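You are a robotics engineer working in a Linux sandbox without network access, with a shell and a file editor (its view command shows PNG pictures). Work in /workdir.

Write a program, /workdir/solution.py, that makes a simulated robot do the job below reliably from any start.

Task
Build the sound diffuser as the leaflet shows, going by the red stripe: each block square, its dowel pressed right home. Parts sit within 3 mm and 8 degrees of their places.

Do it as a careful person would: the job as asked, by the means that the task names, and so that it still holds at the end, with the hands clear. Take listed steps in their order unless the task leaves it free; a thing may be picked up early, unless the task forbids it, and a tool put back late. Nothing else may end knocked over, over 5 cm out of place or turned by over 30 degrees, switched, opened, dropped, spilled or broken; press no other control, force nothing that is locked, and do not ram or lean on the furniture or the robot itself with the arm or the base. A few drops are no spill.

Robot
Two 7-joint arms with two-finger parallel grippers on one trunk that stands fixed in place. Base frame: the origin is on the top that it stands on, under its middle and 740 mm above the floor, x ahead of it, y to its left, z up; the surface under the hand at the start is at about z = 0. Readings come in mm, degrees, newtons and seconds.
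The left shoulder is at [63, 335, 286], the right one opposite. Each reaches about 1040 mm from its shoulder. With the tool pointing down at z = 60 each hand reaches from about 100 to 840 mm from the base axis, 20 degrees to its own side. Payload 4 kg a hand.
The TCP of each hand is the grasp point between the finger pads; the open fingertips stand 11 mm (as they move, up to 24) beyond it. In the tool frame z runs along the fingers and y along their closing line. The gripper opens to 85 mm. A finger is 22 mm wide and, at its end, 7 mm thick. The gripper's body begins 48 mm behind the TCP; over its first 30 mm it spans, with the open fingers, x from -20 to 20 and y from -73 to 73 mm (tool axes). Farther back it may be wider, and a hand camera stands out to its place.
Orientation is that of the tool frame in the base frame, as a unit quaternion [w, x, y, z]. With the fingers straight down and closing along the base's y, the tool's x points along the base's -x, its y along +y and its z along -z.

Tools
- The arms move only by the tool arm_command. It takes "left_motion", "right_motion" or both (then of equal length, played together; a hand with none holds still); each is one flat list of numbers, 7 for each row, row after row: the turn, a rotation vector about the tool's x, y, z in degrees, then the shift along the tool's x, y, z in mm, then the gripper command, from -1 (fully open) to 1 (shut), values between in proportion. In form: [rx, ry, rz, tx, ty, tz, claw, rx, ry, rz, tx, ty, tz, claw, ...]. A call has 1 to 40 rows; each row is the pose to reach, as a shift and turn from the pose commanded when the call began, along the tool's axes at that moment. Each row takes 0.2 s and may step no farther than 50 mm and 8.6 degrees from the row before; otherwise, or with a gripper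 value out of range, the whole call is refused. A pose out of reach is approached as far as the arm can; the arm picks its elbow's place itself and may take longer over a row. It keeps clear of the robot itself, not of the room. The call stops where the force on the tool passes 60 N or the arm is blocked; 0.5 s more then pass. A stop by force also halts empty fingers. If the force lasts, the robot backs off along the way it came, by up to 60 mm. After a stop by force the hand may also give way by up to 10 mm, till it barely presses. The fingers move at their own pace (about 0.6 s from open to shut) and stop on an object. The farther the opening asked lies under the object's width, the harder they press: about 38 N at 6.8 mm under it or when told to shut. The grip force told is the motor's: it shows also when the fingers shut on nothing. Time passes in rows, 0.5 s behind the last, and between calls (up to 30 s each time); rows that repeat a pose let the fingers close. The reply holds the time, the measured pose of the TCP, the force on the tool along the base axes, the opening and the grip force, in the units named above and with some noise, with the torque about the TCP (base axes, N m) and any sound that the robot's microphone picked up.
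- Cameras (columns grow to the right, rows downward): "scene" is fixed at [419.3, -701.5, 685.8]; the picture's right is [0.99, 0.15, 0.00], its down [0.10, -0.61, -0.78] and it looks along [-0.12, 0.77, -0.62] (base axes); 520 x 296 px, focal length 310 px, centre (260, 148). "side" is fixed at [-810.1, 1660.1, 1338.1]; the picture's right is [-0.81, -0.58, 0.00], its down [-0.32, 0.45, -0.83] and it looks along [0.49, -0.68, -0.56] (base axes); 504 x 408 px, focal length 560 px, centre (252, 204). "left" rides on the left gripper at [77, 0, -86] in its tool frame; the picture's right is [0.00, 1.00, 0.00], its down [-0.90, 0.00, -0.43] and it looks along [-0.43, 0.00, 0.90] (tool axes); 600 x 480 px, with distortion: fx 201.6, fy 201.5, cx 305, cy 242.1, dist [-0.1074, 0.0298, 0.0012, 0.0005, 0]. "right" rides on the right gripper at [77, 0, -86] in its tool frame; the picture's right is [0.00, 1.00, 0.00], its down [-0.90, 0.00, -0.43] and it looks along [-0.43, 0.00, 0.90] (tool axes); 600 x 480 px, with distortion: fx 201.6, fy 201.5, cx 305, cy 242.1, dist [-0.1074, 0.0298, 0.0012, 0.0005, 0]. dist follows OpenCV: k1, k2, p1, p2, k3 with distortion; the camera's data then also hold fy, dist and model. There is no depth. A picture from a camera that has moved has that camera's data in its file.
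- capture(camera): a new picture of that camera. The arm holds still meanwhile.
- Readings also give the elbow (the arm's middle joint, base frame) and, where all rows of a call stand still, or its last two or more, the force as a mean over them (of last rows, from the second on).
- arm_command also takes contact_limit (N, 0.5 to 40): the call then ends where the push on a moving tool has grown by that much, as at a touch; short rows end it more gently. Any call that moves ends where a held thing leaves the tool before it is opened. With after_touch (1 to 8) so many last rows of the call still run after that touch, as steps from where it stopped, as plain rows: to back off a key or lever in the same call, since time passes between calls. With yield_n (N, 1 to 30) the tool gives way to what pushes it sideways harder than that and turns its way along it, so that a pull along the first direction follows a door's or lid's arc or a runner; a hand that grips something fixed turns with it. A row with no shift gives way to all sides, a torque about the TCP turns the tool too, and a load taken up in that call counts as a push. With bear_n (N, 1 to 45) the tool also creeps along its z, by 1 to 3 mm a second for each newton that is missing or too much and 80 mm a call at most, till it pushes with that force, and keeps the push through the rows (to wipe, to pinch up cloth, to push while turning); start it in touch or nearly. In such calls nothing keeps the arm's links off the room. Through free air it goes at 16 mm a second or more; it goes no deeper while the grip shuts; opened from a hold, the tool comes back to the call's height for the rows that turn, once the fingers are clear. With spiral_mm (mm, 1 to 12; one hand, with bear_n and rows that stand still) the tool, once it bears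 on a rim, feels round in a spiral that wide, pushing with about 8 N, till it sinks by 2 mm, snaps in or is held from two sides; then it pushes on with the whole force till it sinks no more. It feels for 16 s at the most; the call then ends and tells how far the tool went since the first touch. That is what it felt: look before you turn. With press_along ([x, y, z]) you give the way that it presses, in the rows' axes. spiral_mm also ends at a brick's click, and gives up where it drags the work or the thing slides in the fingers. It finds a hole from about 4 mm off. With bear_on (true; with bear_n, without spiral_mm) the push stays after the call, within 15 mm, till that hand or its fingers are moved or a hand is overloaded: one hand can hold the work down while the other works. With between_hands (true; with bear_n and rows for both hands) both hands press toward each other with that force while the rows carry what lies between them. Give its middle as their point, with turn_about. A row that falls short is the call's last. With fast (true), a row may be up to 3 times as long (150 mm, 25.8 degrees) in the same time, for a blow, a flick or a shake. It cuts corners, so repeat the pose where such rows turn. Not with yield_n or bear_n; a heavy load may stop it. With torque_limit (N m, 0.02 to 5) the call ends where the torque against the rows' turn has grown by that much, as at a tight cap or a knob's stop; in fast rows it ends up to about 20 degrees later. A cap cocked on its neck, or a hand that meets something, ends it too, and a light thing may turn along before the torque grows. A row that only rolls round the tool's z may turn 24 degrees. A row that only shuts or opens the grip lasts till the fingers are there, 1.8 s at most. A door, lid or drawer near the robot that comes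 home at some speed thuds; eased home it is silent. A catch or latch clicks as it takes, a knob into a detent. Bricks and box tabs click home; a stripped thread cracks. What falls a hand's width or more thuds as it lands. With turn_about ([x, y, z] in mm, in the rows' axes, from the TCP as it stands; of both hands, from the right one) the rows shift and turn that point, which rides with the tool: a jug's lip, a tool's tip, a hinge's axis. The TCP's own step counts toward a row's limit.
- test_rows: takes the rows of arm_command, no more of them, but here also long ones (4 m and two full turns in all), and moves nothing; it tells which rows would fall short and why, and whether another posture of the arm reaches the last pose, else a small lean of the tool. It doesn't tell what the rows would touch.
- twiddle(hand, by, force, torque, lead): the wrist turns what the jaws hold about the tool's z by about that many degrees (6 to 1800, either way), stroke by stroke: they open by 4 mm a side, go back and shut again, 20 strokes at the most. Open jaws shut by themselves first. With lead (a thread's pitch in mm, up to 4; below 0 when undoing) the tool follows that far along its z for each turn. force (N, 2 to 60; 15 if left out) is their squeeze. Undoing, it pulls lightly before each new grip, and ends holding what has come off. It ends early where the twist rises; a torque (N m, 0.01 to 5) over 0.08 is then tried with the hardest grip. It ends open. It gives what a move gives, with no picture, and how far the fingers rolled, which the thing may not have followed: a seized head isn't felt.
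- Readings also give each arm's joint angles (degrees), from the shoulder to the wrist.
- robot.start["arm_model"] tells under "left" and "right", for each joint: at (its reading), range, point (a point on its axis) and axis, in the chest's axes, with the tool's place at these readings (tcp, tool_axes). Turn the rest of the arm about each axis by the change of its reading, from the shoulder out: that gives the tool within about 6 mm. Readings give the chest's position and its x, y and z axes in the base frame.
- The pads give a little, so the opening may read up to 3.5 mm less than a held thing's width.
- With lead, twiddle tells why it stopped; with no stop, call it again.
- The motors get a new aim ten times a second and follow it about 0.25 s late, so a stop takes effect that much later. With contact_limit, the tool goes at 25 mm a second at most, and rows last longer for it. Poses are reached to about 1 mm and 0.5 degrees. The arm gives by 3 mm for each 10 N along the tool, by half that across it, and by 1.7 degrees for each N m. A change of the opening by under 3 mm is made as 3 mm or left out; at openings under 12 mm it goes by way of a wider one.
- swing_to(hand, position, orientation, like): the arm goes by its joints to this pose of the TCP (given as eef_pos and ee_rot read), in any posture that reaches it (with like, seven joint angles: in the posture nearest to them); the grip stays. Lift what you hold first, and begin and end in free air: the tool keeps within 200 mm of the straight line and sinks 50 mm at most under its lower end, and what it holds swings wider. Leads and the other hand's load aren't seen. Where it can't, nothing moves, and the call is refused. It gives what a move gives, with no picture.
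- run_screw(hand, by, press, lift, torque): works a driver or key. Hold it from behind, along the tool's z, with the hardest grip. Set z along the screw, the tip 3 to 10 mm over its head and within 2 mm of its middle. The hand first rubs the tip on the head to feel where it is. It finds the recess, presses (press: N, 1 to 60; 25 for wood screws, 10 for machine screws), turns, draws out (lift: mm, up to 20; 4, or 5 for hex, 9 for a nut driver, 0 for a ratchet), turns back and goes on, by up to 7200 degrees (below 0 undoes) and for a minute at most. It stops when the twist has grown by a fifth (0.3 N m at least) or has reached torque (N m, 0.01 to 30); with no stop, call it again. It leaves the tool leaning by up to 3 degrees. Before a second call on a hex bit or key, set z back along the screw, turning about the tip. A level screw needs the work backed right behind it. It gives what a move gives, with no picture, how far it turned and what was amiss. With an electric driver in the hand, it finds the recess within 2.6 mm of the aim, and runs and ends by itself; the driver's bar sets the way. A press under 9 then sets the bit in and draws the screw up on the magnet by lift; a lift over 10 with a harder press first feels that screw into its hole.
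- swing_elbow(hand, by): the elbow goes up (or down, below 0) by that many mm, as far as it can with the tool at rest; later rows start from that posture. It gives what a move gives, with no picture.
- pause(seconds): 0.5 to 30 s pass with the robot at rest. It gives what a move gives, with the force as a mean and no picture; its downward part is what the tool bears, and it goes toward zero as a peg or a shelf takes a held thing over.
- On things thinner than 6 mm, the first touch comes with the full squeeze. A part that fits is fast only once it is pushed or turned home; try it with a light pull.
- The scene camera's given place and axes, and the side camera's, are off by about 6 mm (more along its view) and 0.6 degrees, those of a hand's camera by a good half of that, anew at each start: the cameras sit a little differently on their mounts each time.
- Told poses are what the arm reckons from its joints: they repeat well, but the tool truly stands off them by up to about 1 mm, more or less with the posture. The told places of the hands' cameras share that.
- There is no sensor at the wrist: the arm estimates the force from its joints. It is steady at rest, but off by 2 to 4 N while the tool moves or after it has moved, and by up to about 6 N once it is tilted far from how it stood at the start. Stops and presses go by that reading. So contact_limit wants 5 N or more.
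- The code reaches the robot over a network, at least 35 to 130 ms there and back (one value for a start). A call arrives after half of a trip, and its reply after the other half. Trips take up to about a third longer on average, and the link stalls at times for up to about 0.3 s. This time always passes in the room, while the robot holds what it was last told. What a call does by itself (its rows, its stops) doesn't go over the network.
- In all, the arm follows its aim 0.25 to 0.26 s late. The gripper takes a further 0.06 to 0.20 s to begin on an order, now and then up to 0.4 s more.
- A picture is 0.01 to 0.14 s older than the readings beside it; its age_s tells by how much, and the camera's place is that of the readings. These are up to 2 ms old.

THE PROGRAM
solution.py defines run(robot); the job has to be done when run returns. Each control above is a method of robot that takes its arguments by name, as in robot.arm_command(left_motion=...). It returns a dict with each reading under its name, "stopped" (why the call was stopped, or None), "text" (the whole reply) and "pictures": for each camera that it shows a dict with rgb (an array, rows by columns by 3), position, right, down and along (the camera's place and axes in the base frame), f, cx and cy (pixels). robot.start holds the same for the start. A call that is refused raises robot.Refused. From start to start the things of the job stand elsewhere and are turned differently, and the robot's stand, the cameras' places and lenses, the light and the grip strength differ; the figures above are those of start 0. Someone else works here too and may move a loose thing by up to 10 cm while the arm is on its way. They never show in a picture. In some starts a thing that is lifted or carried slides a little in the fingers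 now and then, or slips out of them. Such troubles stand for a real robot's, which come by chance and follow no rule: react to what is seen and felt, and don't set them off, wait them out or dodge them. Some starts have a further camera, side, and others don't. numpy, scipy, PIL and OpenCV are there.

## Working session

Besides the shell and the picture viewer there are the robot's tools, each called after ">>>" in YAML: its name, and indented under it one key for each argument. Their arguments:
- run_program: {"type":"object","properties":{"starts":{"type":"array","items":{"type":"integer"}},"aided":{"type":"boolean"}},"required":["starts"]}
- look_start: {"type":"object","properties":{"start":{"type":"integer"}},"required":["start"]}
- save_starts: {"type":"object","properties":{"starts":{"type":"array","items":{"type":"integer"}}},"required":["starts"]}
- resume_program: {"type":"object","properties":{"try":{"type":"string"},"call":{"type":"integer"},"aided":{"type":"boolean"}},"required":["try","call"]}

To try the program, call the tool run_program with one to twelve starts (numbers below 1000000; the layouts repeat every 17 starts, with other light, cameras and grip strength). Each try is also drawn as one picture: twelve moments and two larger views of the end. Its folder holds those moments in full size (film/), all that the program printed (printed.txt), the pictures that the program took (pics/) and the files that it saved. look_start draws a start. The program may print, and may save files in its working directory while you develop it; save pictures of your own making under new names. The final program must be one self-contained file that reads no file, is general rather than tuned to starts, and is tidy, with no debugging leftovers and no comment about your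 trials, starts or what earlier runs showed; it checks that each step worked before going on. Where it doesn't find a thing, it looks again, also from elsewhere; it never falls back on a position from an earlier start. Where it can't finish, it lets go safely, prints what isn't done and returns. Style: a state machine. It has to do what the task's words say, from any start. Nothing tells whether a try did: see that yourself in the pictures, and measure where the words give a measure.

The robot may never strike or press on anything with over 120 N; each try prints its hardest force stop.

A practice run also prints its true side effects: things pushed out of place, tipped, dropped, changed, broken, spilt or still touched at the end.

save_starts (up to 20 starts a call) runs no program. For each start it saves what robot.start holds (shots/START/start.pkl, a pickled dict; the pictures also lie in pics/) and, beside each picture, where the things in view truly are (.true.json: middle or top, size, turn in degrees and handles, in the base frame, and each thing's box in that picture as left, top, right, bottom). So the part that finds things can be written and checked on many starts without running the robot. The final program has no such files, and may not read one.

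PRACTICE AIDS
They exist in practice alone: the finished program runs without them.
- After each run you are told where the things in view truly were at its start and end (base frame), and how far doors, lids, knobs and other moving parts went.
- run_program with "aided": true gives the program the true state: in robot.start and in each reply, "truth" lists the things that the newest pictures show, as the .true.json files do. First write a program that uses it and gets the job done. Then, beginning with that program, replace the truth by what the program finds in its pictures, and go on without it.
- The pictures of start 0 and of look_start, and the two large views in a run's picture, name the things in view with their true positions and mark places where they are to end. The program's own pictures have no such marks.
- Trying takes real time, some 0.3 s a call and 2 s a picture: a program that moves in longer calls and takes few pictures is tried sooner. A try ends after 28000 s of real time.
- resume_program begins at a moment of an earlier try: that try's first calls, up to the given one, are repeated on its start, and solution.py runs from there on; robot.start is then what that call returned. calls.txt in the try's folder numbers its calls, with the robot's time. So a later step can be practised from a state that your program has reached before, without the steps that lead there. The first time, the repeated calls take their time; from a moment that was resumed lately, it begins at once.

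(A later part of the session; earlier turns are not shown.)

View /workdir/v/a.png

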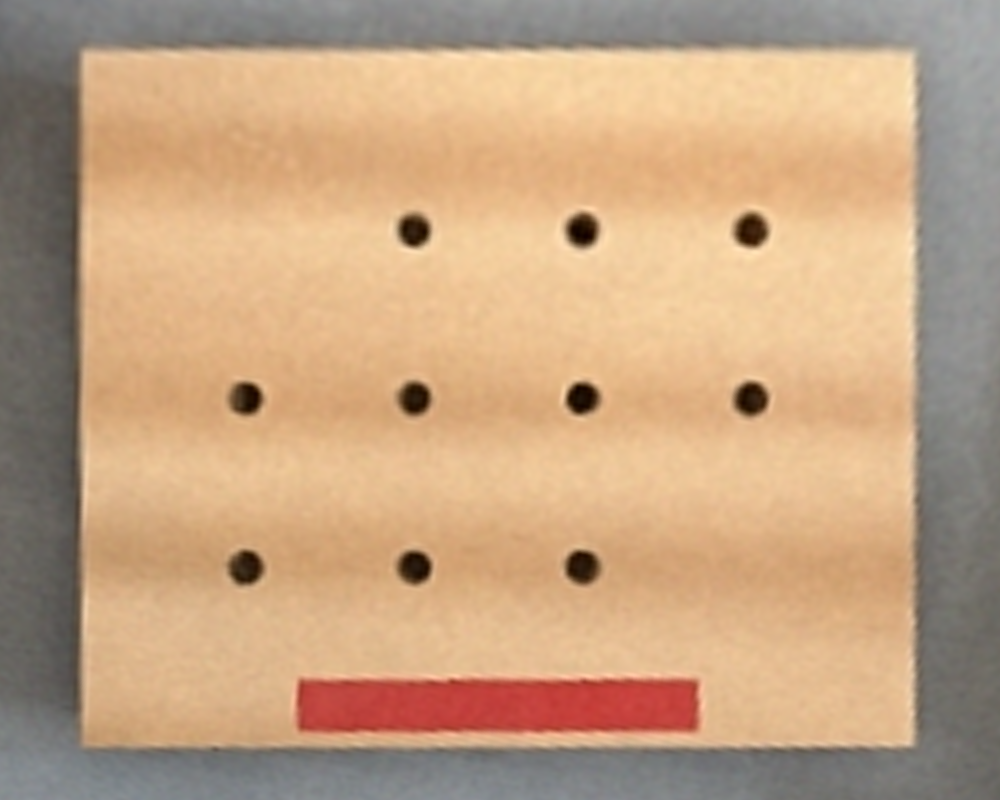

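```bash
cd /workdir; cat > probe_head.py <<'E'
import numpy as np, time, os, sys, pickle
from scipy.spatial.transform import Rotation as Ro
def quat(R):
    x,y,z,w=Ro.from_matrix(R).as_quat(); return [float(w),float(x),float(y),float(z)]
DOWN=np.diag([-1.,1,-1])
def rz(a): return Ro.from_euler('z',a,degrees=True).as_matrix()
def ry(a): return Ro.from_euler('y',a,degrees=True).as_matrix()
def rx(a): return Ro.from_euler('x',a,degrees=True).as_matrix()
np.set_printoptions(precision=2,suppress=True,linewidth=200)
class B:
    def __init__(s,robot):
        s.r=robot;s.log=[];s.last=robot.start;s.cmd={h:s.pose(h) for h in('left','right')};s.claw={'left':-1,'right':-1}
    def pose(s,h):
        w,x,y,z=s.last[h+'_ee_rot'];return np.array(s.last[h+'_eef_pos']),Ro.from_quat([x,y,z,w]).as_matrix()
    def call(s,name,**k):
        t=time.time()
        try: r=getattr(s.r,name)(**k)
        except s.r.Refused as e:
            print(name,'REFUSED',e); return None
        s.log.append((name,k,r,time.time()-t))
        if 'left_eef_pos' in r: s.last=r
        return r
    def show(s,h,tag=''):
        r=s.last;p,R=s.pose(h)
        extra={k:v for k,v in r.items() if not k.startswith(('left','right','chest','truth','pictures','text','time')) and v}
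        print(tag,h[0],r['time'],p,'err',p-s.cmd[h][0],Ro.from_matrix(R@s.cmd[h][1].T).as_rotvec(degrees=True),'F',r[h+'_wrist_force'],r[h+'_opening'],r[h+'_finger_force'],r[h+'_joint angles'],extra,round(s.log[-1][3],1))
    def rows(s,h,p,R,step=45,hold=0):
        p0,R0=s.cmd[h];d=R0.T@(np.array(p)-p0);w=Ro.from_matrix(R0.T@R).as_rotvec(degrees=True)
        n=max(1,int(np.ceil(max(np.linalg.norm(d)/step,np.linalg.norm(w)/8.3))))
        return [float(v) for i in list(range(1,n+1))+[n]*hold for v in (*(w*i/n),*(d*i/n),s.claw[h])]
    def move(s,h,p=None,R=None,claw=None,step=45,hold=0,tag='',**k):
        if p is None:p=s.cmd[h][0]
        if R is None:R=s.cmd[h][1]
        if claw is not None:s.claw[h]=claw
        r=s.call('arm_command',**{h+'_motion':s.rows(h,p,R,step,hold)},**k)
        s.cmd[h]=(np.array(p,float),R);s.show(h,tag);return r
    def sync(s,h):
        s.call('pause',seconds=.5);s.show(h,'sync');s.cmd[h]=s.pose(h)
    def swing(s,h,p,R,like=None):
        k={} if like is None else dict(like=[float(v) for v in like])
        if s.call('swing_to',hand=h,position=[float(v) for v in p],orientation=quat(R),**k):
            s.cmd[h]=(np.array(p,float),R);s.show(h,'swing')
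    def pic(s,h): s.call('capture',camera=h)
    def save(s): pickle.dump(s.log,open('log.pkl','wb'))
E
cat probe_head.py > solution.py; cat >> solution.py <<'E'
def hole(i,j): return np.array([304.97,174.13,19])+rz(-80.2)@[(i-1.5)*42,(j-1)*42,0]
def run(robot):
    b=B(robot);h='right';Z=np.array([0,0,1.])
    b.move('left',[300,620,330]);b.move('left',[380,420,250],rz(-60)@DOWN);b.move('left',[300,620,330]);b.sync('left')
    R=rz(-90)@DOWN
    b.move(h,[204,-29,130],R);b.call('pause',seconds=.5);b.show(h);b.call('pause',seconds=.5);b.show(h);b.pic(h)
    b.move(h,[204,-29,48],claw=-.5,tag='down');b.pic(h)
    b.move(h,claw=1,tag='close');b.pic(h)
    b.move(h,[204,-29,120],tag='lift');b.pic(h)
    R=rz(-80.2)@DOWN;H=hole(3,2)
    b.move(h,H+100*Z,R);b.pic(h)
    b.move(h,H+46*Z,R,hold=2);b.pic(h)
    for z in range(43,16,-2): b.move(h,H+z*Z,hold=2,tag=f'ins{z}')
    b.move(h,H+27*Z,hold=2);b.move(h,H+29*Z,hold=2);b.move(h,H+31*Z,hold=2);b.move(h,H+25*Z,hold=2);b.move(h,H+28*Z,hold=2)
    b.move(h,claw=-.3,tag='open');b.move(h,H+150*Z);b.pic(h)
    R=rz(-90)@DOWN
    b.move(h,[289,-79,160],R,claw=-.6);b.move(h,[289,-79,78]);b.move(h,claw=1);b.move(h,[289,-79,170]);b.pic(h)
    R=rz(-80.2)@DOWN;H=hole(2,1)+[2.5,0,0]
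    b.move(h,H+150*Z,R);b.pic(h);b.move(h,H+78*Z,hold=2)
    b.move(h,H+58*Z,step=2,contact_limit=6,tag='touch');b.sync(h)
    b.move(h,hold=3,bear_n=30,spiral_mm=5,tag='spiral');print(b.last['text'][-400:]);b.sync(h)
    b.move(h,hold=6,bear_n=35,tag='bear');b.sync(h)
    b.move(h,claw=-.3,tag='open');b.sync(h);b.move(h,H+150*Z);b.pic(h)
    b.move(h,claw=1);b.pic(h)
    b.move(h,[300,0,250],DOWN,claw=0)
    b.move('left',[300,330,380],rx(-50)@rz(-90)@DOWN);b.pic('left')
    b.move(h,[300,0,250],rz(-90)@DOWN);b.pic('left')
    b.save()
E
```

```text
(no output)
```

>>> run_program:
  starts: [0]
  aided: true

```text
start 0: the program ran to its end; ended at 79 s after 65 calls; force stops 0; side effects: none; picture: runs/003_start0/film.png
truly, at the start (base frame, mm): diffuser backing middle [306.0, 173.0, 10.0], turned -80.0 degrees; long block middle [290.0, 420.0, 59.0], turned -90.0 degrees; tall block middle [375.0, 470.0, 74.0], turned -90.0 degrees; short block middle [124.0, 477.0, 22.0], turned 89.0 degrees; medium block middle [205.0, 370.0, 44.0], turned -90.0 degrees; short block middle [107.0, -109.0, 22.0], turned -110.0 degrees; medium block middle [290.0, -80.0, 44.0], turned -90.0 degrees; long block middle [375.0, 370.0, 59.0], turned -90.0 degrees; short block middle [205.0, -30.0, 29.0], turned -90.0 degrees; tall block middle [484.0, -239.0, 20.0], turned 45.0 degrees; long block middle [490.0, -62.0, 20.0], turned -7.0 degrees; block rack middle [290.0, 420.0, 10.0], turned -90.0 degrees; diffuser leaflet middle [560.0, 223.0, 133.0], turned -89.0 degrees; red mini jack plug middle [419.0, 650.0, 13.0], turned -90.0 degrees; red mini jack plug middle [419.0, 680.0, 13.0], turned -90.0 degrees; yellow mini jack plug middle [419.0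, 708.0, 13.0], turned -90.0 degrees
truly, at the end (base frame, mm): diffuser backing middle [305.0, 173.0, 10.0], turned -80.0 degrees; long block middle [290.0, 420.0, 59.0], turned -90.0 degrees; tall block middle [375.0, 470.0, 74.0], turned -90.0 degrees; short block middle [124.0, 477.0, 22.0], turned 89.0 degrees; medium block middle [205.0, 370.0, 44.0], turned -90.0 degrees; short block middle [107.0, -109.0, 22.0], turned -110.0 degrees; medium block middle [309.0, 153.0, 44.0], turned -81.0 degrees; long block middle [375.0, 370.0, 59.0], turned -90.0 degrees; short block middle [357.0, 118.0, 29.0], turned -80.0 degrees; tall block middle [484.0, -239.0, 20.0], turned 45.0 degrees; long block middle [490.0, -62.0, 20.0], turned -7.0 degrees; block stand middle [290.0, -80.0, 10.0], turned -90.0 degrees; diffuser leaflet middle [560.0, 223.0, 133.0], turned -89.0 degrees; block rack middle [290.0, 420.0, 10.0], turned -90.0 degrees
.5, -0.3, -0.4] 40.0 37.4 [68.2, 44.2, 10.0, 83.0, -8.6, 53.6, 44.2] {} 2.0
spiral r 62.0 [308.6 153.3  74.8] err [ -1.9   0.2 -15.1] [-0.51  0.28 -0.57] F [-1.5, -2.1, 0.2] 40.0 37.8 [68.1, 45.6, 9.5, 83.2, -8.4, 52.5, 43.2] {'stopped': 'stopped in row 4 (right hand): it sank and bears again, or is held from two sides; the commanded pose is now the measured one', 'the right tool went since the first touch': [-1.5, -0.7, -14.6], 'heard': 'snap', 'stopped in row 4 (right hand)': 'it sank and bears again, or is held from two sides; the commanded pose is now the measured one'} 9.3
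right_elbow: [177.9, -52.1, 579.0]
right joints allow a turn about the tool's z of: [260.0, -180.0]
the right tool went since the first touch: [-1.5, -0.7, -14.6]
chest position: [-0.2, -0.1, 285.7]
chest axes: [[1.0, 0.0, 0.0], [0.0, 1.0, 0.0], [0.0, 0.0, 1.0]]
heard: snap
stopped in row 4 (right hand): it sank and bears again, or is held from two sides; the commanded pose is now the measured one
sync r 63.0 [309. 154.  75.] err [ -1.5   0.9 -14.9] [-0.51  0.28 -0.65] F [-0.4, -1.2, -1.7] 40.0 37.3 [68.1, 45.7, 9.5, 83.0, -8.5, 52.6, 43.1] {} 2.4
bear r 65.0 [308.5 157.4  63.5] err [ -0.5   3.4 -11.5] [0.65 0.05 0.07] F [-4.7, -5.5, 25.4] 40.0 37.3 [67.8, 46.7, 8.9, 83.5, -8.6, 50.5, 43.2] {} 5.0
sync r 66.1 [308.5 157.4  63.5] err [ -0.5   3.4 -11.5] [0.65 0.05 0.07] F [-4.6, -5.5, 25.5] 40.0 38.0 [67.8, 46.7, 8.9, 83.5, -8.6, 50.6, 43.3] {} 2.6
open r 67.9 [308.5 157.2  63.6] err [ 0.  -0.2  0.1] [ 0.17 -0.15 -0.  ] F [0.8, 0.2, -0.2] 55.6 0.1 [67.7, 46.6, 8.7, 83.7, -8.5, 50.3, 43.1] {} 3.2
sync r 69.0 [308.4 157.1  63.5] err [-0.1 -0.3  0. ] [ 0.17 -0.15 -0.  ] F [0.8, 0.2, -0.3] 55.6 0.1 [67.7, 46.6, 8.7, 83.7, -8.5, 50.3, 43.1] {} 1.0
 r 70.3 [312.  151.5 153.4] err [  0.96  -1.94 -15.6 ] [-0.66  0.11  0.  ] F [1.2, 0.1, -0.7] 55.6 0.0 [67.3, 39.6, 8.9, 78.5, -6.3, 62.9, 42.0] {} 2.0
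 r 71.8 [312.1 151.5 153. ] err [  1.06  -1.94 -16.  ] [-0.83  0.26  0.  ] F [1.0, 0.1, -0.6] 0.0 26.4 [67.2, 39.7, 8.9, 78.4, -6.3, 63.0, 42.0] {} 1.6
 r 74.4 [300.9  -0.4 236.7] err [  0.9  -0.4 -13.3] [-0.46  0.23 -0.11] F [0.3, 0.0, -0.2] 42.4 0.1 [45.6, 18.5, -10.9, 98.2, 3.9, 64.2, 122.3] {} 3.3
 l 76.4 [299.8 330.2 380.1] err [-0.2  0.2  0.1] [ 0.17  0.11 -0.14] F [1.4, -2.5, 0.0] 85.2 0.0 [0.3, 8.0, 51.4, 107.8, -35.2, 108.7, -35.3] {} 3.1
 r 79.3 [301.2  -0.2 236.4] err [  1.2  -0.2 -13.6] [-0.73  0.24 -0.16] F [-0.3, -0.7, -0.4] 42.4 0.1 [58.6, 18.0, 6.3, 98.5, -1.9, 64.3, 38.0] {} 3.2
```

```bash
cd /workdir; cat runs/003_start0/printed.txt; ls runs/003_start0/pics/*png
```

```text
 l 1.8 [299.3 620.1 330.1] err [-0.7  0.1  0.1] [-0.23 -0.11 -0.11] F [-0.2, -0.7, 1.7] 85.2 0.0 [4.9, 17.4, 74.3, 93.6, -17.1, 82.0, -108.8] {} 1.5
 l 4.1 [379.6 419.6 249.4] err [-0.4 -0.4 -0.6] [ 0.17  0.3  -0.26] F [0.5, -0.3, 1.7] 85.2 0.0 [32.8, 9.7, 56.4, 111.3, -8.6, 63.8, -92.7] {} 1.7
 l 5.9 [299.7 620.5 329.6] err [-0.3  0.5 -0.4] [-0.04  0.16 -0.1 ] F [0.0, -1.1, 0.8] 85.2 0.0 [0.4, 14.8, 65.6, 93.3, -13.4, 80.9, -53.1] {} 1.5
sync l 7.0 [299.9 620.3 329.5] err [-0.1  0.3 -0.5] [ 0.02  0.26 -0.1 ] F [0.3, -1.4, 0.8] 85.2 0.1 [0.6, 14.6, 65.7, 93.4, -13.2, 80.7, -53.4] {} 1.2
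 r 9.7 [204.  -29.8 129.6] err [ 0.  -0.8 -0.4] [-0.08 -0.08 -0.08] F [0.2, 0.5, 0.0] 85.2 0.0 [75.1, 18.9, 13.5, 122.7, -6.6, 39.1, 32.9] {} 2.1
 r 10.8 [204.1 -29.7 129.6] err [ 0.1 -0.7 -0.4] [-0.16 -0.    0.16] F [-0.7, 0.3, -0.2] 85.2 0.0 [74.9, 18.9, 13.4, 122.6, -6.7, 39.3, 33.1] {} 0.9
 r 11.9 [204.1 -29.7 129.7] err [ 0.1 -0.7 -0.3] [-0.16 -0.    0.16] F [-0.6, 0.3, -0.2] 85.2 0.1 [74.9, 18.9, 13.4, 122.6, -6.7, 39.3, 33.1] {} 0.8
down r 12.9 [203.5 -29.6  47.9] err [-0.5 -0.6 -0.1] [-0.32 -0.    0.16] F [1.4, 0.2, 0.2] 64.0 0.1 [70.9, 30.6, 8.7, 127.2, -10.9, 23.1, 36.7] {} 1.1
close r 14.9 [204.  -29.9  48.1] err [ 0.  -0.9  0.1] [-0.16 -0.   -0.  ] F [1.7, 1.3, -0.3] 40.0 37.7 [70.7, 30.5, 8.6, 127.3, -11.0, 22.9, 36.9] {} 2.0
lift r 16.0 [203.7 -29.2 120.2] err [-0.3 -0.2  0.2] [-0.08 -0.08 -0.  ] F [-0.2, -0.3, -1.2] 40.0 37.9 [75.0, 20.1, 13.6, 123.4, -7.5, 37.3, 33.8] {} 1.4
 r 17.8 [357.6 118.8 118.2] err [ 0.52 -0.4  -0.8 ] [-0.16 -0.01 -0.14] F [0.7, -1.3, 0.2] 40.0 37.8 [62.7, 41.3, 11.0, 82.8, -8.6, 56.7, 50.0] {} 2.6
 r 19.2 [356.9 119.   65. ] err [-0.18 -0.2   0.  ] [-0.16 -0.01 -0.14] F [1.7, 2.1, -0.6] 40.0 38.1 [62.1, 45.6, 9.7, 85.6, -9.1, 49.6, 50.3] {} 2.0
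ins43 r 20.5 [356.8 118.9  61.8] err [-0.28 -0.3  -0.2 ] [-0.16 -0.01 -0.14] F [-1.0, 0.6, 0.4] 40.0 37.6 [62.0, 45.9, 9.7, 85.7, -9.1, 49.2, 50.4] {} 1.5
ins41 r 21.7 [356.7 118.9  60. ] err [-0.38 -0.3   0.  ] [-0.16 -0.01 -0.14] F [-0.2, -1.4, -0.3] 40.0 38.0 [62.0, 46.1, 9.6, 85.7, -9.1, 48.9, 50.4] {} 1.5
ins39 r 22.8 [357.4 118.6  58.5] err [ 0.32 -0.6   0.5 ] [-0.07 -0.09 -0.14] F [1.4, -1.7, 2.4] 40.0 37.4 [62.1, 46.2, 9.7, 85.8, -9.0, 48.7, 50.3] {} 1.5
ins37 r 24.0 [357.6 118.7  57.7] err [ 0.52 -0.5   1.7 ] [-0.07 -0.09 -0.14] F [1.8, -1.7, 4.8] 40.0 37.5 [62.0, 46.3, 9.6, 85.8, -9.0, 48.7, 50.4] {} 1.9
ins35 r 25.3 [357.5 118.6  56.9] err [ 0.42 -0.6   2.9 ] [-0.06 -0.25 -0.14] F [2.1, -1.8, 6.1] 40.0 38.3 [62.1, 46.3, 9.6, 86.0, -9.0, 48.4, 50.3] {} 2.0
ins33 r 26.4 [357.6 118.6  54.1] err [ 0.52 -0.6   2.1 ] [-0.07 -0.09 -0.14] F [0.6, -0.5, 5.6] 40.0 37.9 [61.9, 46.7, 9.5, 85.9, -9.0, 48.3, 50.4] {} 1.6
ins31 r 27.6 [357.5 118.6  53.7] err [ 0.42 -0.6   3.7 ] [-0.06 -0.25 -0.14] F [1.6, -1.4, 8.0] 40.0 37.4 [62.0, 46.6, 9.5, 86.0, -9.0, 48.0, 50.3] {} 1.4
ins29 r 28.8 [357.5 118.6  53.2] err [ 0.42 -0.6   5.2 ] [-0.06 -0.25 -0.14] F [1.1, -2.3, 11.3] 40.0 37.9 [62.0, 46.7, 9.5, 86.0, -9.0, 47.9, 50.3] {} 1.4
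ins27 r 30.0 [357.5 118.6  52.7] err [ 0.42 -0.6   6.7 ] [-0.06 -0.25 -0.14] F [0.7, -3.0, 13.3] 40.0 37.6 [62.0, 46.7, 9.5, 86.0, -9.0, 47.9, 50.3] {} 2.0
ins25 r 31.2 [357.4 118.8  52.3] err [ 0.32 -0.4   8.3 ] [-0.06 -0.25 -0.14] F [0.4, -3.7, 15.4] 40.0 37.9 [61.9, 46.8, 9.4, 86.0, -9.0, 47.9, 50.3] {} 1.5
ins23 r 32.4 [357.4 118.6  48.5] err [ 0.32 -0.6   6.5 ] [-0.06 -0.25 -0.14] F [0.8, -4.5, 12.9] 40.0 37.7 [61.9, 47.1, 9.4, 86.2, -9.0, 47.4, 50.3] {'heard': 'snap'} 1.8
ins21 r 33.5 [357.4 118.7  48.2] err [ 0.32 -0.5   8.2 ] [-0.07 -0.09 -0.14] F [0.5, -4.7, 15.1] 40.0 37.5 [61.8, 47.2, 9.3, 86.1, -9.1, 47.4, 50.3] {} 1.8
ins19 r 34.7 [357.5 118.7  48.1] err [ 0.42 -0.5  10.1 ] [-0.07 -0.09 -0.14] F [-0.2, -6.0, 19.1] 40.0 37.3 [61.7, 47.2, 9.2, 86.0, -9.1, 47.5, 50.4] {} 2.1
ins17 r 35.9 [357.5 118.7  48.1] err [ 0.42 -0.5  12.1 ] [-0.07 -0.09 -0.14] F [-1.0, -7.2, 22.7] 40.0 37.4 [61.8, 47.2, 9.2, 86.1, -9.0, 47.4, 50.3] {} 2.8
 r 37.1 [357.5 118.7  48.1] err [ 0.42 -0.5   2.1 ] [-0.07 -0.09 -0.14] F [2.5, -1.5, 4.9] 40.0 37.4 [61.7, 47.2, 9.2, 86.1, -8.9, 47.4, 50.2] {} 2.5
 r 38.2 [357.2 118.6  48.1] err [ 0.12 -0.6   0.1 ] [-0.07 -0.09 -0.14] F [2.6, -0.6, 1.4] 40.0 37.6 [61.7, 47.2, 9.1, 86.2, -8.9, 47.4, 50.2] {} 2.0
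 r 39.4 [356.7 118.7  48.9] err [-0.38 -0.5  -1.1 ] [-0.16 -0.01 -0.14] F [-0.1, -0.2, -3.3] 40.0 37.8 [61.8, 47.2, 9.1, 86.0, -8.8, 47.7, 50.2] {} 2.5
 r 40.6 [357.3 118.8  48. ] err [ 0.22 -0.4   4.  ] [-0.16 -0.01 -0.14] F [-2.0, -2.7, 6.3] 40.0 38.2 [61.6, 47.2, 9.0, 86.1, -8.9, 47.5, 50.3] {} 2.5
 r 41.8 [357.3 118.8  48. ] err [ 0.22 -0.4   1.  ] [-0.16 -0.01 -0.14] F [-0.8, -0.9, 2.7] 40.0 37.6 [61.6, 47.2, 9.0, 86.1, -8.8, 47.5, 50.2] {} 2.8
open r 42.8 [357.3 118.7  46.8] err [ 0.22 -0.5  -0.2 ] [-0.16 -0.01 -0.14] F [-0.9, -0.4, 1.0] 55.6 0.0 [61.6, 47.3, 9.0, 86.1, -8.8, 47.3, 50.2] {} 1.4
 r 44.0 [356.9 118.8 169.5] err [-0.18 -0.4   0.5 ] [-0.07 -0.09 -0.14] F [1.8, -1.1, 0.6] 55.6 0.1 [62.6, 37.6, 10.8, 79.2, -7.2, 63.8, 48.9] {} 1.5
 r 46.4 [289.4 -78.8 160.3] err [0.4 0.2 0.3] [-0.08 -0.24 -0.16] F [1.0, -0.6, 0.0] 67.6 0.1 [58.9, 16.0, 14.0, 118.9, -5.0, 45.6, 47.9] {} 2.8
 r 47.4 [288.7 -78.9  77.6] err [-0.3  0.1 -0.4] [-0.24 -0.08 -0.16] F [0.2, 0.1, 0.6] 67.6 0.0 [57.3, 26.7, 12.7, 124.8, -11.0, 29.7, 53.4] {} 1.9
 r 49.0 [289.2 -78.8  78. ] err [0.2 0.2 0. ] [-0.08 -0.24 -0.16] F [0.8, -0.1, -0.2] 40.0 37.8 [57.2, 26.6, 12.7, 124.9, -11.0, 29.5, 53.5] {} 2.8
 r 50.2 [288.9 -79.  170. ] err [-0.1  0.   0. ] [-0.08 -0.24 -0.16] F [-0.2, 0.0, -1.0] 40.0 37.1 [60.0, 14.9, 15.2, 118.1, -4.9, 47.5, 47.8] {} 2.4
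 r 52.9 [311.4 152.4 169.5] err [ 0.36 -1.04  0.5 ] [-0.07 -0.09  0.18] F [1.2, 1.5, -0.7] 40.0 37.9 [68.1, 38.4, 10.2, 77.7, -6.9, 64.5, 42.9] {} 4.4
 r 55.1 [311.  153.3  96.7] err [-0.04 -0.14 -0.3 ] [-0.16 -0.01  0.18] F [1.6, 0.9, -0.2] 40.0 37.7 [68.4, 43.7, 10.3, 82.5, -8.6, 54.6, 44.1] {} 4.3
touch r 56.8 [310.1 153.8  89.8] err [-0.94  0.36 12.8 ] [-0.25  0.06  0.34] F [-0.7, -0.3, -0.5] 40.0 38.0 [68.3, 44.3, 10.1, 82.7, -8.6, 53.9, 44.1] {'stopped': "stopped in row 6 (right hand): the force on the tool changed by as much as was asked; the commanded pose now lies on the row's line, as far along as the tool got", 'stopped in row 6 (right hand)': "the force on the tool changed by as much as was asked; the commanded pose now lies on the row's line, as far along as the tool got"} 3.6
sync r 57.9 [310.5 153.1  89.9] err [-0.54 -0.34 12.9 ] [-0.07 -0.09  0.18] F [0.5, -0.3, -0.4] 40.0 37.4 [68.2, 44.2, 10.0, 83.0, -8.6, 53.6, 44.2] {} 2.0
spiral r 62.0 [308.6 153.3  74.8] err [ -1.9   0.2 -15.1] [-0.51  0.28 -0.57] F [-1.5, -2.1, 0.2] 40.0 37.8 [68.1, 45.6, 9.5, 83.2, -8.4, 52.5, 43.2] {'stopped': 'stopped in row 4 (right hand): it sank and bears again, or is held from two sides; the commanded pose is now the measured one', 'the right tool went since the first touch': [-1.5, -0.7, -14.6], 'heard': 'snap', 'stopped in row 4 (right hand)': 'it sank and bears again, or is held from two sides; the commanded pose is now the measured one'} 9.3
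right_elbow: [177.9, -52.1, 579.0]
right joints allow a turn about the tool's z of: [260.0, -180.0]
the right tool went since the first touch: [-1.5, -0.7, -14.6]
chest position: [-0.2, -0.1, 285.7]
chest axes: [[1.0, 0.0, 0.0], [0.0, 1.0, 0.0], [0.0, 0.0, 1.0]]
heard: snap
stopped in row 4 (right hand): it sank and bears again, or is held from two sides; the commanded pose is now the measured one
sync r 63.0 [309. 154.  75.] err [ -1.5   0.9 -14.9] [-0.51  0.28 -0.65] F [-0.4, -1.2, -1.7] 40.0 37.3 [68.1, 45.7, 9.5, 83.0, -8.5, 52.6, 43.1] {} 2.4
bear r 65.0 [308.5 157.4  63.5] err [ -0.5   3.4 -11.5] [0.65 0.05 0.07] F [-4.7, -5.5, 25.4] 40.0 37.3 [67.8, 46.7, 8.9, 83.5, -8.6, 50.5, 43.2] {} 5.0
sync r 66.1 [308.5 157.4  63.5] err [ -0.5   3.4 -11.5] [0.65 0.05 0.07] F [-4.6, -5.5, 25.5] 40.0 38.0 [67.8, 46.7, 8.9, 83.5, -8.6, 50.6, 43.3] {} 2.6
open r 67.9 [308.5 157.2  63.6] err [ 0.  -0.2  0.1] [ 0.17 -0.15 -0.  ] F [0.8, 0.2, -0.2] 55.6 0.1 [67.7, 46.6, 8.7, 83.7, -8.5, 50.3, 43.1] {} 3.2
sync r 69.0 [308.4 157.1  63.5] err [-0.1 -0.3  0. ] [ 0.17 -0.15 -0.  ] F [0.8, 0.2, -0.3] 55.6 0.1 [67.7, 46.6, 8.7, 83.7, -8.5, 50.3, 43.1] {} 1.0
 r 70.3 [312.  151.5 153.4] err [  0.96  -1.94 -15.6 ] [-0.66  0.11  0.  ] F [1.2, 0.1, -0.7] 55.6 0.0 [67.3, 39.6, 8.9, 78.5, -6.3, 62.9, 42.0] {} 2.0
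 r 71.8 [312.1 151.5 153. ] err [  1.06  -1.94 -16.  ] [-0.83  0.26  0.  ] F [1.0, 0.1, -0.6] 0.0 26.4 [67.2, 39.7, 8.9, 78.4, -6.3, 63.0, 42.0] {} 1.6
 r 74.4 [300.9  -0.4 236.7] err [  0.9  -0.4 -13.3] [-0.46  0.23 -0.11] F [0.3, 0.0, -0.2] 42.4 0.1 [45.6, 18.5, -10.9, 98.2, 3.9, 64.2, 122.3] {} 3.3
 l 76.4 [299.8 330.2 380.1] err [-0.2  0.2  0.1] [ 0.17  0.11 -0.14] F [1.4, -2.5, 0.0] 85.2 0.0 [0.3, 8.0, 51.4, 107.8, -35.2, 108.7, -35.3] {} 3.1
 r 79.3 [301.2  -0.2 236.4] err [  1.2  -0.2 -13.6] [-0.73  0.24 -0.16] F [-0.3, -0.7, -0.4] 42.4 0.1 [58.6, 18.0, 6.3, 98.5, -1.9, 64.3, 38.0] {} 3.2
runs/003_start0/pics/000_left.png
runs/003_start0/pics/000_right.png
runs/003_start0/pics/000_scene.png
runs/003_start0/pics/000_side.png
runs/003_start0/pics/010_right.png
runs/003_start0/pics/012_right.png
runs/003_start0/pics/014_right.png
runs/003_start0/pics/016_right.png
runs/003_start0/pics/019_right.png
runs/003_start0/pics/021_right.png
runs/003_start0/pics/047_right.png
runs/003_start0/pics/053_right.png
runs/003_start0/pics/056_right.png
runs/003_start0/pics/070_right.png
runs/003_start0/pics/072_right.png
runs/003_start0/pics/076_left.png
runs/003_start0/pics/078_left.png
```

```bash
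cd /workdir; cat > mont.py <<'E'
import cv2,numpy as np,sys
def mont(ims,n,out='v/a.png',sc=1):
    ims=[cv2.resize(i,None,fx=sc,fy=sc,interpolation=cv2.INTER_AREA if sc<1 else cv2.INTER_CUBIC) for i in ims]
    H=max(i.shape[0] for i in ims);W=max(i.shape[1] for i in ims)
    ims=[cv2.copyMakeBorder(i,0,H-i.shape[0],0,W-i.shape[1],0) for i in ims]
    while len(ims)%n: ims.append(ims[0]*0)
    cv2.imwrite(out,np.vstack([np.hstack(ims[i:i+n]) for i in range(0,len(ims),n)]))
if __name__=='__main__':
    mont([cv2.imread(f) for f in sys.argv[3:]],int(sys.argv[1]),sc=float(sys.argv[2]))
E
P=runs/003_start0/pics; python3 mont.py 3 1 $P/010_right.png $P/021_right.png $P/056_right.png $P/072_right.png $P/076_left.png $P/078_left.png
cat > m2.py <<'E'
import pickle,numpy as np
from scipy.spatial.transform import Rotation as Ro
np.set_printoptions(precision=1,suppress=True,linewidth=200)
st=pickle.load(open('shots/0/start.pkl','rb'));log=pickle.load(open('runs/003_start0/log.pkl','rb'))
def fk(h,q):
    m=st['arm_model'][h];R=np.eye(3);t=np.array(st['chest position']);P=[];A=[]
    for i in range(7):
        p=np.array(m['point'][i]);a=np.array(m['axis'][i]);a/=np.linalg.norm(a);P.append(R@p+t);A.append(R@a)
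        r=Ro.from_rotvec(a*(q[i]-m['at'][i]),degrees=True).as_matrix();t=t+R@(p-r@p);R=R@r
    return R@m['tcp']+t,R@np.array(m['tool_axes']).T,np.array(P),np.array(A)
for h in('left','right'):
    p,R,P,A=fk(h,np.zeros(7));print(p,R,P,A,sep='\n')
last=st
for n,k,r,_ in log:
    if 'left_eef_pos' not in r: continue
    for h in('left','right'):
        q0=np.array(last[h+'_joint angles']);q1=np.array(r[h+'_joint angles'])
        if abs(q1-q0).max()>8:
            p0,R0,_,_=fk(h,q0);p1,R1,_,_=fk(h,q1);w=Ro.from_matrix(R1@R0.T).as_rotvec();q=q0.copy()
            for s in np.linspace(0,1,60):
                p,R,P,A=fk(h,q);J=np.c_[np.cross(A,p-P)/1000,A].T
                e=np.r_[(p0+s*(p1-p0)-p)/1000,Ro.from_matrix(Ro.from_rotvec(w*s).as_matrix()@R0@R.T).as_rotvec()]
                q+=np.degrees(np.linalg.pinv(J)@e)
            print(h,q1-q0,'minnorm err',q1-q,'fk err',p1-r[h+'_eef_pos'])
    last=r
E
python3 m2.py
```

```text
[  59.8  328.5 1330.4]
[[-1. -0. -0.]
 [ 0. -1.  0.]
 [-0.  0.  1.]]
[[  59.8  329.9  157.4]
 [  59.8  335.3  285.7]
 [  59.8  341.7  496.1]
 [  59.8  335.3  706.5]
 [  59.8  328.9  915. ]
 [  59.8  328.7 1020.9]
 [  59.8  328.5 1188.4]]
[[ 0.  0. -1.]
 [-0.  1.  0.]
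 [-0. -0.  1.]
 [ 0.  1.  0.]
 [ 0. -0.  1.]
 [ 0.  1. -0.]
 [-0.  0.  1.]]
[  59.8 -328.7 1330.4]
[[-1. -0. -0.]
 [ 0. -1. -0.]
 [-0. -0.  1.]]
[[  59.8 -330.1  157.4]
 [  59.8 -335.4  285.7]
 [  59.8 -341.9  496.1]
 [  59.8 -335.5  706.5]
 [  59.8 -329.1  914.9]
 [  59.8 -329.  1020.9]
 [  59.8 -328.8 1188.4]]
[[ 0.  0.  1.]
 [ 0.  1.  0.]
 [-0.  0. -1.]
 [ 0.  1.  0.]
 [ 0.  0. -1.]
 [ 0.  1.  0.]
 [ 0.  0. -1.]]
left [-27.2  -9.9   3.3  -7.8  10.1  10.8  25. ] minnorm err [-0.2 -0.2 -0.5 -0.   0.2 -0.1 -0.3] fk err [ 0.1 -0.1 -0.2]
left [ 27.9  -7.7 -17.9  17.7   8.5 -18.2  16.1] minnorm err [-0.8 -0.2 -1.  -0.   0.3 -0.1 -0.3] fk err [-0.4  0.  -0.1]
left [-32.4   5.1   9.2 -18.   -4.8  17.1  39.6] minnorm err [ 0.8  0.4  1.3  0.  -0.5  0.1  0.5] fk err [ 0.4 -0.5 -0.1]
right [ 24.6  -6.2  13.3  53.6  -6.5 -46.6 -96.8] minnorm err [-0.6 -0.  -0.8 -0.   0.4 -0.  -0.4] fk err [-0.4  0.  -0.3]
right [ -4.   11.7  -4.7   4.6  -4.2 -16.2   3.6] minnorm err [-0.4 -0.  -0.5 -0.   0.7 -0.1 -0.7] fk err [-0.1 -0.1 -0.1]
right [  4.3 -10.4   5.   -3.9   3.5  14.4  -3.1] minnorm err [ 0.9  0.   1.2  0.  -0.7  0.1  0.7] fk err [-0.1 -0.6 -0.1]
right [-12.3  21.2  -2.6 -40.6  -1.1  19.4  16.2] minnorm err [ 0.2  0.   0.4  0.  -0.3  0.   0.2] fk err [0.1 0.2 0. ]
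right [ 1.  -9.7  1.8 -6.9  1.6 16.5 -1.3] minnorm err [ 0.2  0.   0.4  0.  -0.3  0.   0.2] fk err [ 0.2 -0.1  0.2]
right [ -3.7 -21.6   3.2  39.7   2.2 -18.2  -1. ] minnorm err [-0.7 -0.  -0.9 -0.   0.3 -0.  -0.4] fk err [ 0.3 -0.1 -0.1]
right [ -1.6  10.7  -1.3   5.9  -6.  -15.9   5.5] minnorm err [ 1.2  0.1  1.6  0.  -1.4  0.1  1.5] fk err [-0.2 -0.2 -0.2]
right [  2.8 -11.7   2.5  -6.8   6.1  18.   -5.7] minnorm err [-0.9 -0.  -1.1 -0.   0.4 -0.  -0.4] fk err [ 0.5 -0.   0.1]
right [  8.1  23.5  -5.  -40.4  -2.   17.   -4.9] minnorm err [-0.  0. -0. -0.  0.  0. -0.] fk err [ 0.3  0.  -0.2]
right [ 0.3  5.3  0.1  4.8 -1.7 -9.9  1.2] minnorm err [ 0.5  0.   0.8  0.  -0.7  0.1  0.5] fk err [-0.3  0.5 -0.1]
right [-0.4 -7.   0.2 -5.2  2.2 12.6 -1.1] minnorm err [-0.5 -0.  -0.9 -0.   0.6 -0.1 -0.5] fk err [-0.4 -0.   0. ]
right [-21.6 -21.2 -19.8  19.8  10.2   1.2  80.3] minnorm err [-0.6  0.1 -0.8 -0.   0.3  0.  -0.3] fk err [-0.6  0.2 -0.2]
left [ -0.2  -6.7 -14.2  14.4 -22.   28.   18. ] minnorm err [-2.  -0.3 -2.5 -0.   0.1 -0.4 -0.5] fk err [-0.1 -0.5  0.3]
right [ 13.   -0.7  17.1   0.5  -5.8  -0.1 -84.2] minnorm err [-0.3  0.  -0.4 -0.   0.1 -0.  -0.1] fk err [-0.5  0.  -0.1]
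```

View /workdir/v/a.png

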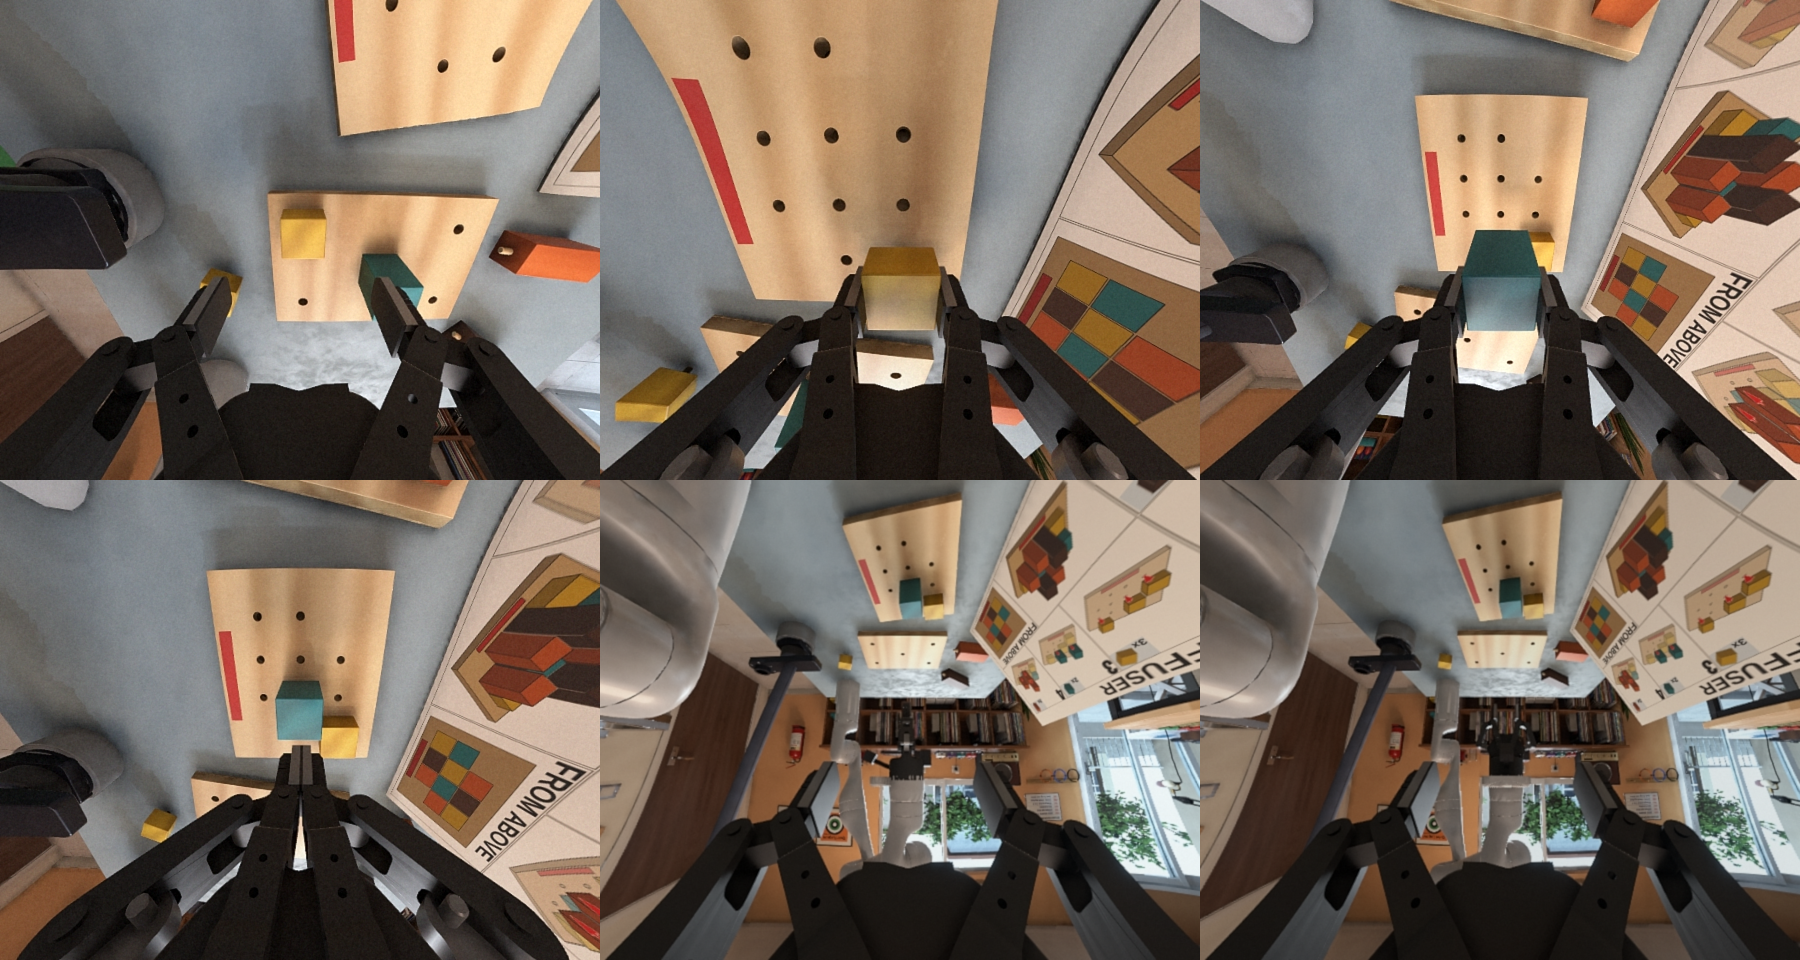

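```bash
cd /workdir; cat >> probe_head.py <<'E'
MR=np.array([[0,-.902,-.4317],[1,0,0],[0,-.4317,.902]]);MP=np.array([77,0,-86.])
E
cat probe_head.py > solution.py; cat >> solution.py <<'E'
def run(robot):
    b=B(robot);h='right'
    b.move(h,[300,-120,330]);b.move('left',[300,330,330])
    b.swing(h,[300,-70,300],rx(55)@rz(90)@DOWN,[-20,20,0,110,-70,80,0])
    b.swing('left',[300,130,200],DOWN,[40,10,0,110,0,60,-140]);b.call('pause',seconds=.5);b.pic(h)
    b.move('left',claw=1);b.pic(h)
    b.move('left',R=rz(90)@DOWN,claw=-1,hold=2);b.sync('left');b.pic(h)
    b.move('left',R=rz(0)@DOWN,claw=-1,hold=2);b.sync('left')
    b.move('left',[300,130,200],R=rz(-90)@DOWN,claw=-1,hold=2);b.pic(h)
    b.move('left',claw=0.06,hold=2);b.pic(h);b.pic('left')
    b.move('left',claw=1,hold=2);b.pic(h)
    b.move('left',[300,130,330],claw=-1,hold=2);b.pic(h)
    b.move('left',[300,130,330],DOWN,hold=2);b.pic(h)
    b.move('left',[300,480,330],DOWN)
    b.swing(h,[330,-50,330],rz(180)@DOWN,[45,20,0,90,0,70,-45]);b.pic(h)
    b.move(h,[230,-120,200],ry(25)@rz(180)@DOWN,hold=2);b.pic(h)
    b.move(h,[230,0,200],ry(25)@rz(180)@DOWN,hold=2);b.pic(h)
    b.move(h,[200,150,200],ry(25)@rz(180)@DOWN,hold=2);b.pic(h)
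    b.move(h,[160,100,200],rz(180)@DOWN,hold=2);b.pic(h)
    for y in (0,60,100,140):
      for z in (40,150,300):
        p0,R0=b.cmd[h];rows=[]
        for p in([200,y,z],[-60,y,z]): rows+=[0,0,0,*map(float,R0.T@(np.array(p)-p0)),-1]
        print(y,z,b.call('test_rows',right_motion=rows)['text'][:130])
    b.save()
E
```

```text
(no output)
```

>>> run_program:
  starts: [0]
  aided: true

```text
start 0: the program ran to its end; ended at 53 s after 47 calls; force stops 0; side effects: none; picture: runs/004_start0/film.png
truly, at the start (base frame, mm): diffuser backing middle [306.0, 173.0, 10.0], turned -80.0 degrees; long block middle [290.0, 420.0, 59.0], turned -90.0 degrees; tall block middle [375.0, 470.0, 74.0], turned -90.0 degrees; short block middle [124.0, 477.0, 22.0], turned 89.0 degrees; medium block middle [205.0, 370.0, 44.0], turned -90.0 degrees; short block middle [107.0, -109.0, 22.0], turned -110.0 degrees; medium block middle [290.0, -80.0, 44.0], turned -90.0 degrees; long block middle [375.0, 370.0, 59.0], turned -90.0 degrees; short block middle [205.0, -30.0, 29.0], turned -90.0 degrees; tall block middle [484.0, -239.0, 20.0], turned 45.0 degrees; long block middle [490.0, -62.0, 20.0], turned -7.0 degrees; block rack middle [290.0, 420.0, 10.0], turned -90.0 degrees; diffuser leaflet middle [560.0, 223.0, 133.0], turned -89.0 degrees; red mini jack plug middle [419.0, 650.0, 13.0], turned -90.0 degrees; red mini jack plug middle [419.0, 680.0, 13.0], turned -90.0 degrees; yellow mini jack plug middle [419.0, 708.0, 13.0], turned -90.0 degrees
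truly, at the end (base frame, mm): diffuser backing middle [306.0, 173.0, 10.0], turned -80.0 degrees; long block middle [290.0, 420.0, 59.0], turned -90.0 degrees; tall block middle [375.0, 470.0, 74.0], turned -90.0 degrees; short block middle [124.0, 477.0, 22.0], turned 89.0 degrees; medium block middle [205.0, 370.0, 44.0], turned -90.0 degrees; short block middle [107.0, -109.0, 22.0], turned -110.0 degrees; medium block middle [290.0, -80.0, 44.0], turned -90.0 degrees; long block middle [375.0, 370.0, 59.0], turned -90.0 degrees; short block middle [205.0, -30.0, 29.0], turned -90.0 degrees; tall block middle [484.0, -239.0, 20.0], turned 45.0 degrees; long block middle [490.0, -62.0, 20.0], turned -7.0 degrees; block stand middle [290.0, -80.0, 10.0], turned -90.0 degrees; block rack middle [290.0, 420.0, 10.0], turned -90.0 degrees; red synthesizer lead middle [296.0, 665.0, 10.0]; red mini jack plug middle [419.0, 680.0, 13.0], turned -90.0 degrees; yellow synthesizer lead middle [297.0, 723.0, 10.0]
, 120.8, -44.4, 77.9, -70.4] {} 1.2
 l 32.4 [299.8 130.  200. ] err [-0.2  0.   0. ] [-0.32  0.16 -0.  ] F [0.3, -0.7, 0.7] 0.0 26.9 [102.1, 44.7, 104.5, 120.8, -44.4, 77.9, -70.4] {} 1.4
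 l 34.1 [299.4 130.3 329.7] err [-0.6  0.3 -0.3] [ 0.08 -0.24 -0.  ] F [-0.9, -1.1, 0.1] 85.2 0.1 [108.6, 38.0, 117.1, 103.3, -33.3, 95.1, -79.0] {} 1.7
 l 37.4 [299.4 130.1 330.1] err [-0.6  0.1  0.1] [-0.23 -0.23  0.23] F [0.5, -0.3, 1.4] 85.2 0.0 [99.1, 50.0, 126.0, 103.3, -40.6, 106.8, -154.9] {} 2.4
 l 39.7 [299.1 480.6 329.2] err [-0.9  0.6 -0.8] [-0.34  0.    0.11] F [0.7, -1.3, 1.6] 85.2 0.1 [75.2, 11.4, 123.3, 107.0, -9.8, 79.8, -129.6] {} 1.8
swing r 44.5 [330.3 -49.9 330.2] err [0.3 0.1 0.2] [-0.   -0.23  0.11] F [0.7, 1.0, -0.1] 85.2 0.0 [45.7, 11.0, -0.3, 89.9, 0.2, 79.0, -46.0] {} 4.4
 r 46.4 [ 229.5 -120.1  200.3] err [-0.5 -0.1  0.3] [ 0.11  0.07 -0.02] F [-0.2, 2.4, 1.4] 85.2 0.2 [34.6, 17.7, -0.1, 113.2, -14.8, 70.6, -27.1] {} 1.4
 r 48.0 [229.8  -0.1 200.1] err [-0.2 -0.1  0.1] [ 0.11 -0.04 -0.02] F [0.1, 2.1, -0.9] 85.2 0.1 [46.4, 26.7, -1.5, 98.5, -18.5, 72.9, -39.6] {} 1.3
 r 49.9 [199.5 149.5 199.8] err [-0.5 -0.5 -0.2] [ 0.11 -0.04 -0.02] F [0.3, 1.7, -0.9] 85.2 0.0 [58.5, 39.1, -3.6, 75.9, -20.0, 78.2, -55.1] {} 1.6
 r 51.8 [159.7 100.  199.9] err [-0.3  0.  -0.1] [0.   0.11 0.23] F [0.2, -0.7, -1.5] 85.2 0.2 [78.7, 23.9, 2.9, 96.8, -1.4, 59.3, -75.1] {} 1.3
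0 40 right hand would fall short: row 2 (row 2: the arm would meet the robot's body; short by 127.0 mm and 0.0 degrees; no clear postur
0 150 right hand would fall short: row 2 (row 2: the arm would meet the robot's body; short by 99.0 mm and 0.0 degrees; no clear posture
0 300 right hand would fall short: row 2 (row 2: the arm would meet the robot's body; short by 62.0 mm and 0.0 degrees; no clear posture
60 40 right hand would fall short: row 2 (row 2: the arm would meet the robot's body; short by 125.0 mm and 0.0 degrees; no clear postur
60 150 right hand would fall short: row 2 (row 2: the arm would meet the robot's body; short by 79.0 mm and 0.0 degrees; no clear posture
60 300 right hand would fall short: row 2 (row 2: the arm would meet the robot's body; short by 41.0 mm and 0.0 degrees; no clear posture
100 40 right hand would fall short: row 2 (row 2: the arm would meet the robot's body; short by 100.0 mm and 0.0 degrees; another posture
100 150 every row is in reach
100 300 every row is in reach
140 40 every row is in reach
140 150 every row is in reach
140 300 every row is in reach
```

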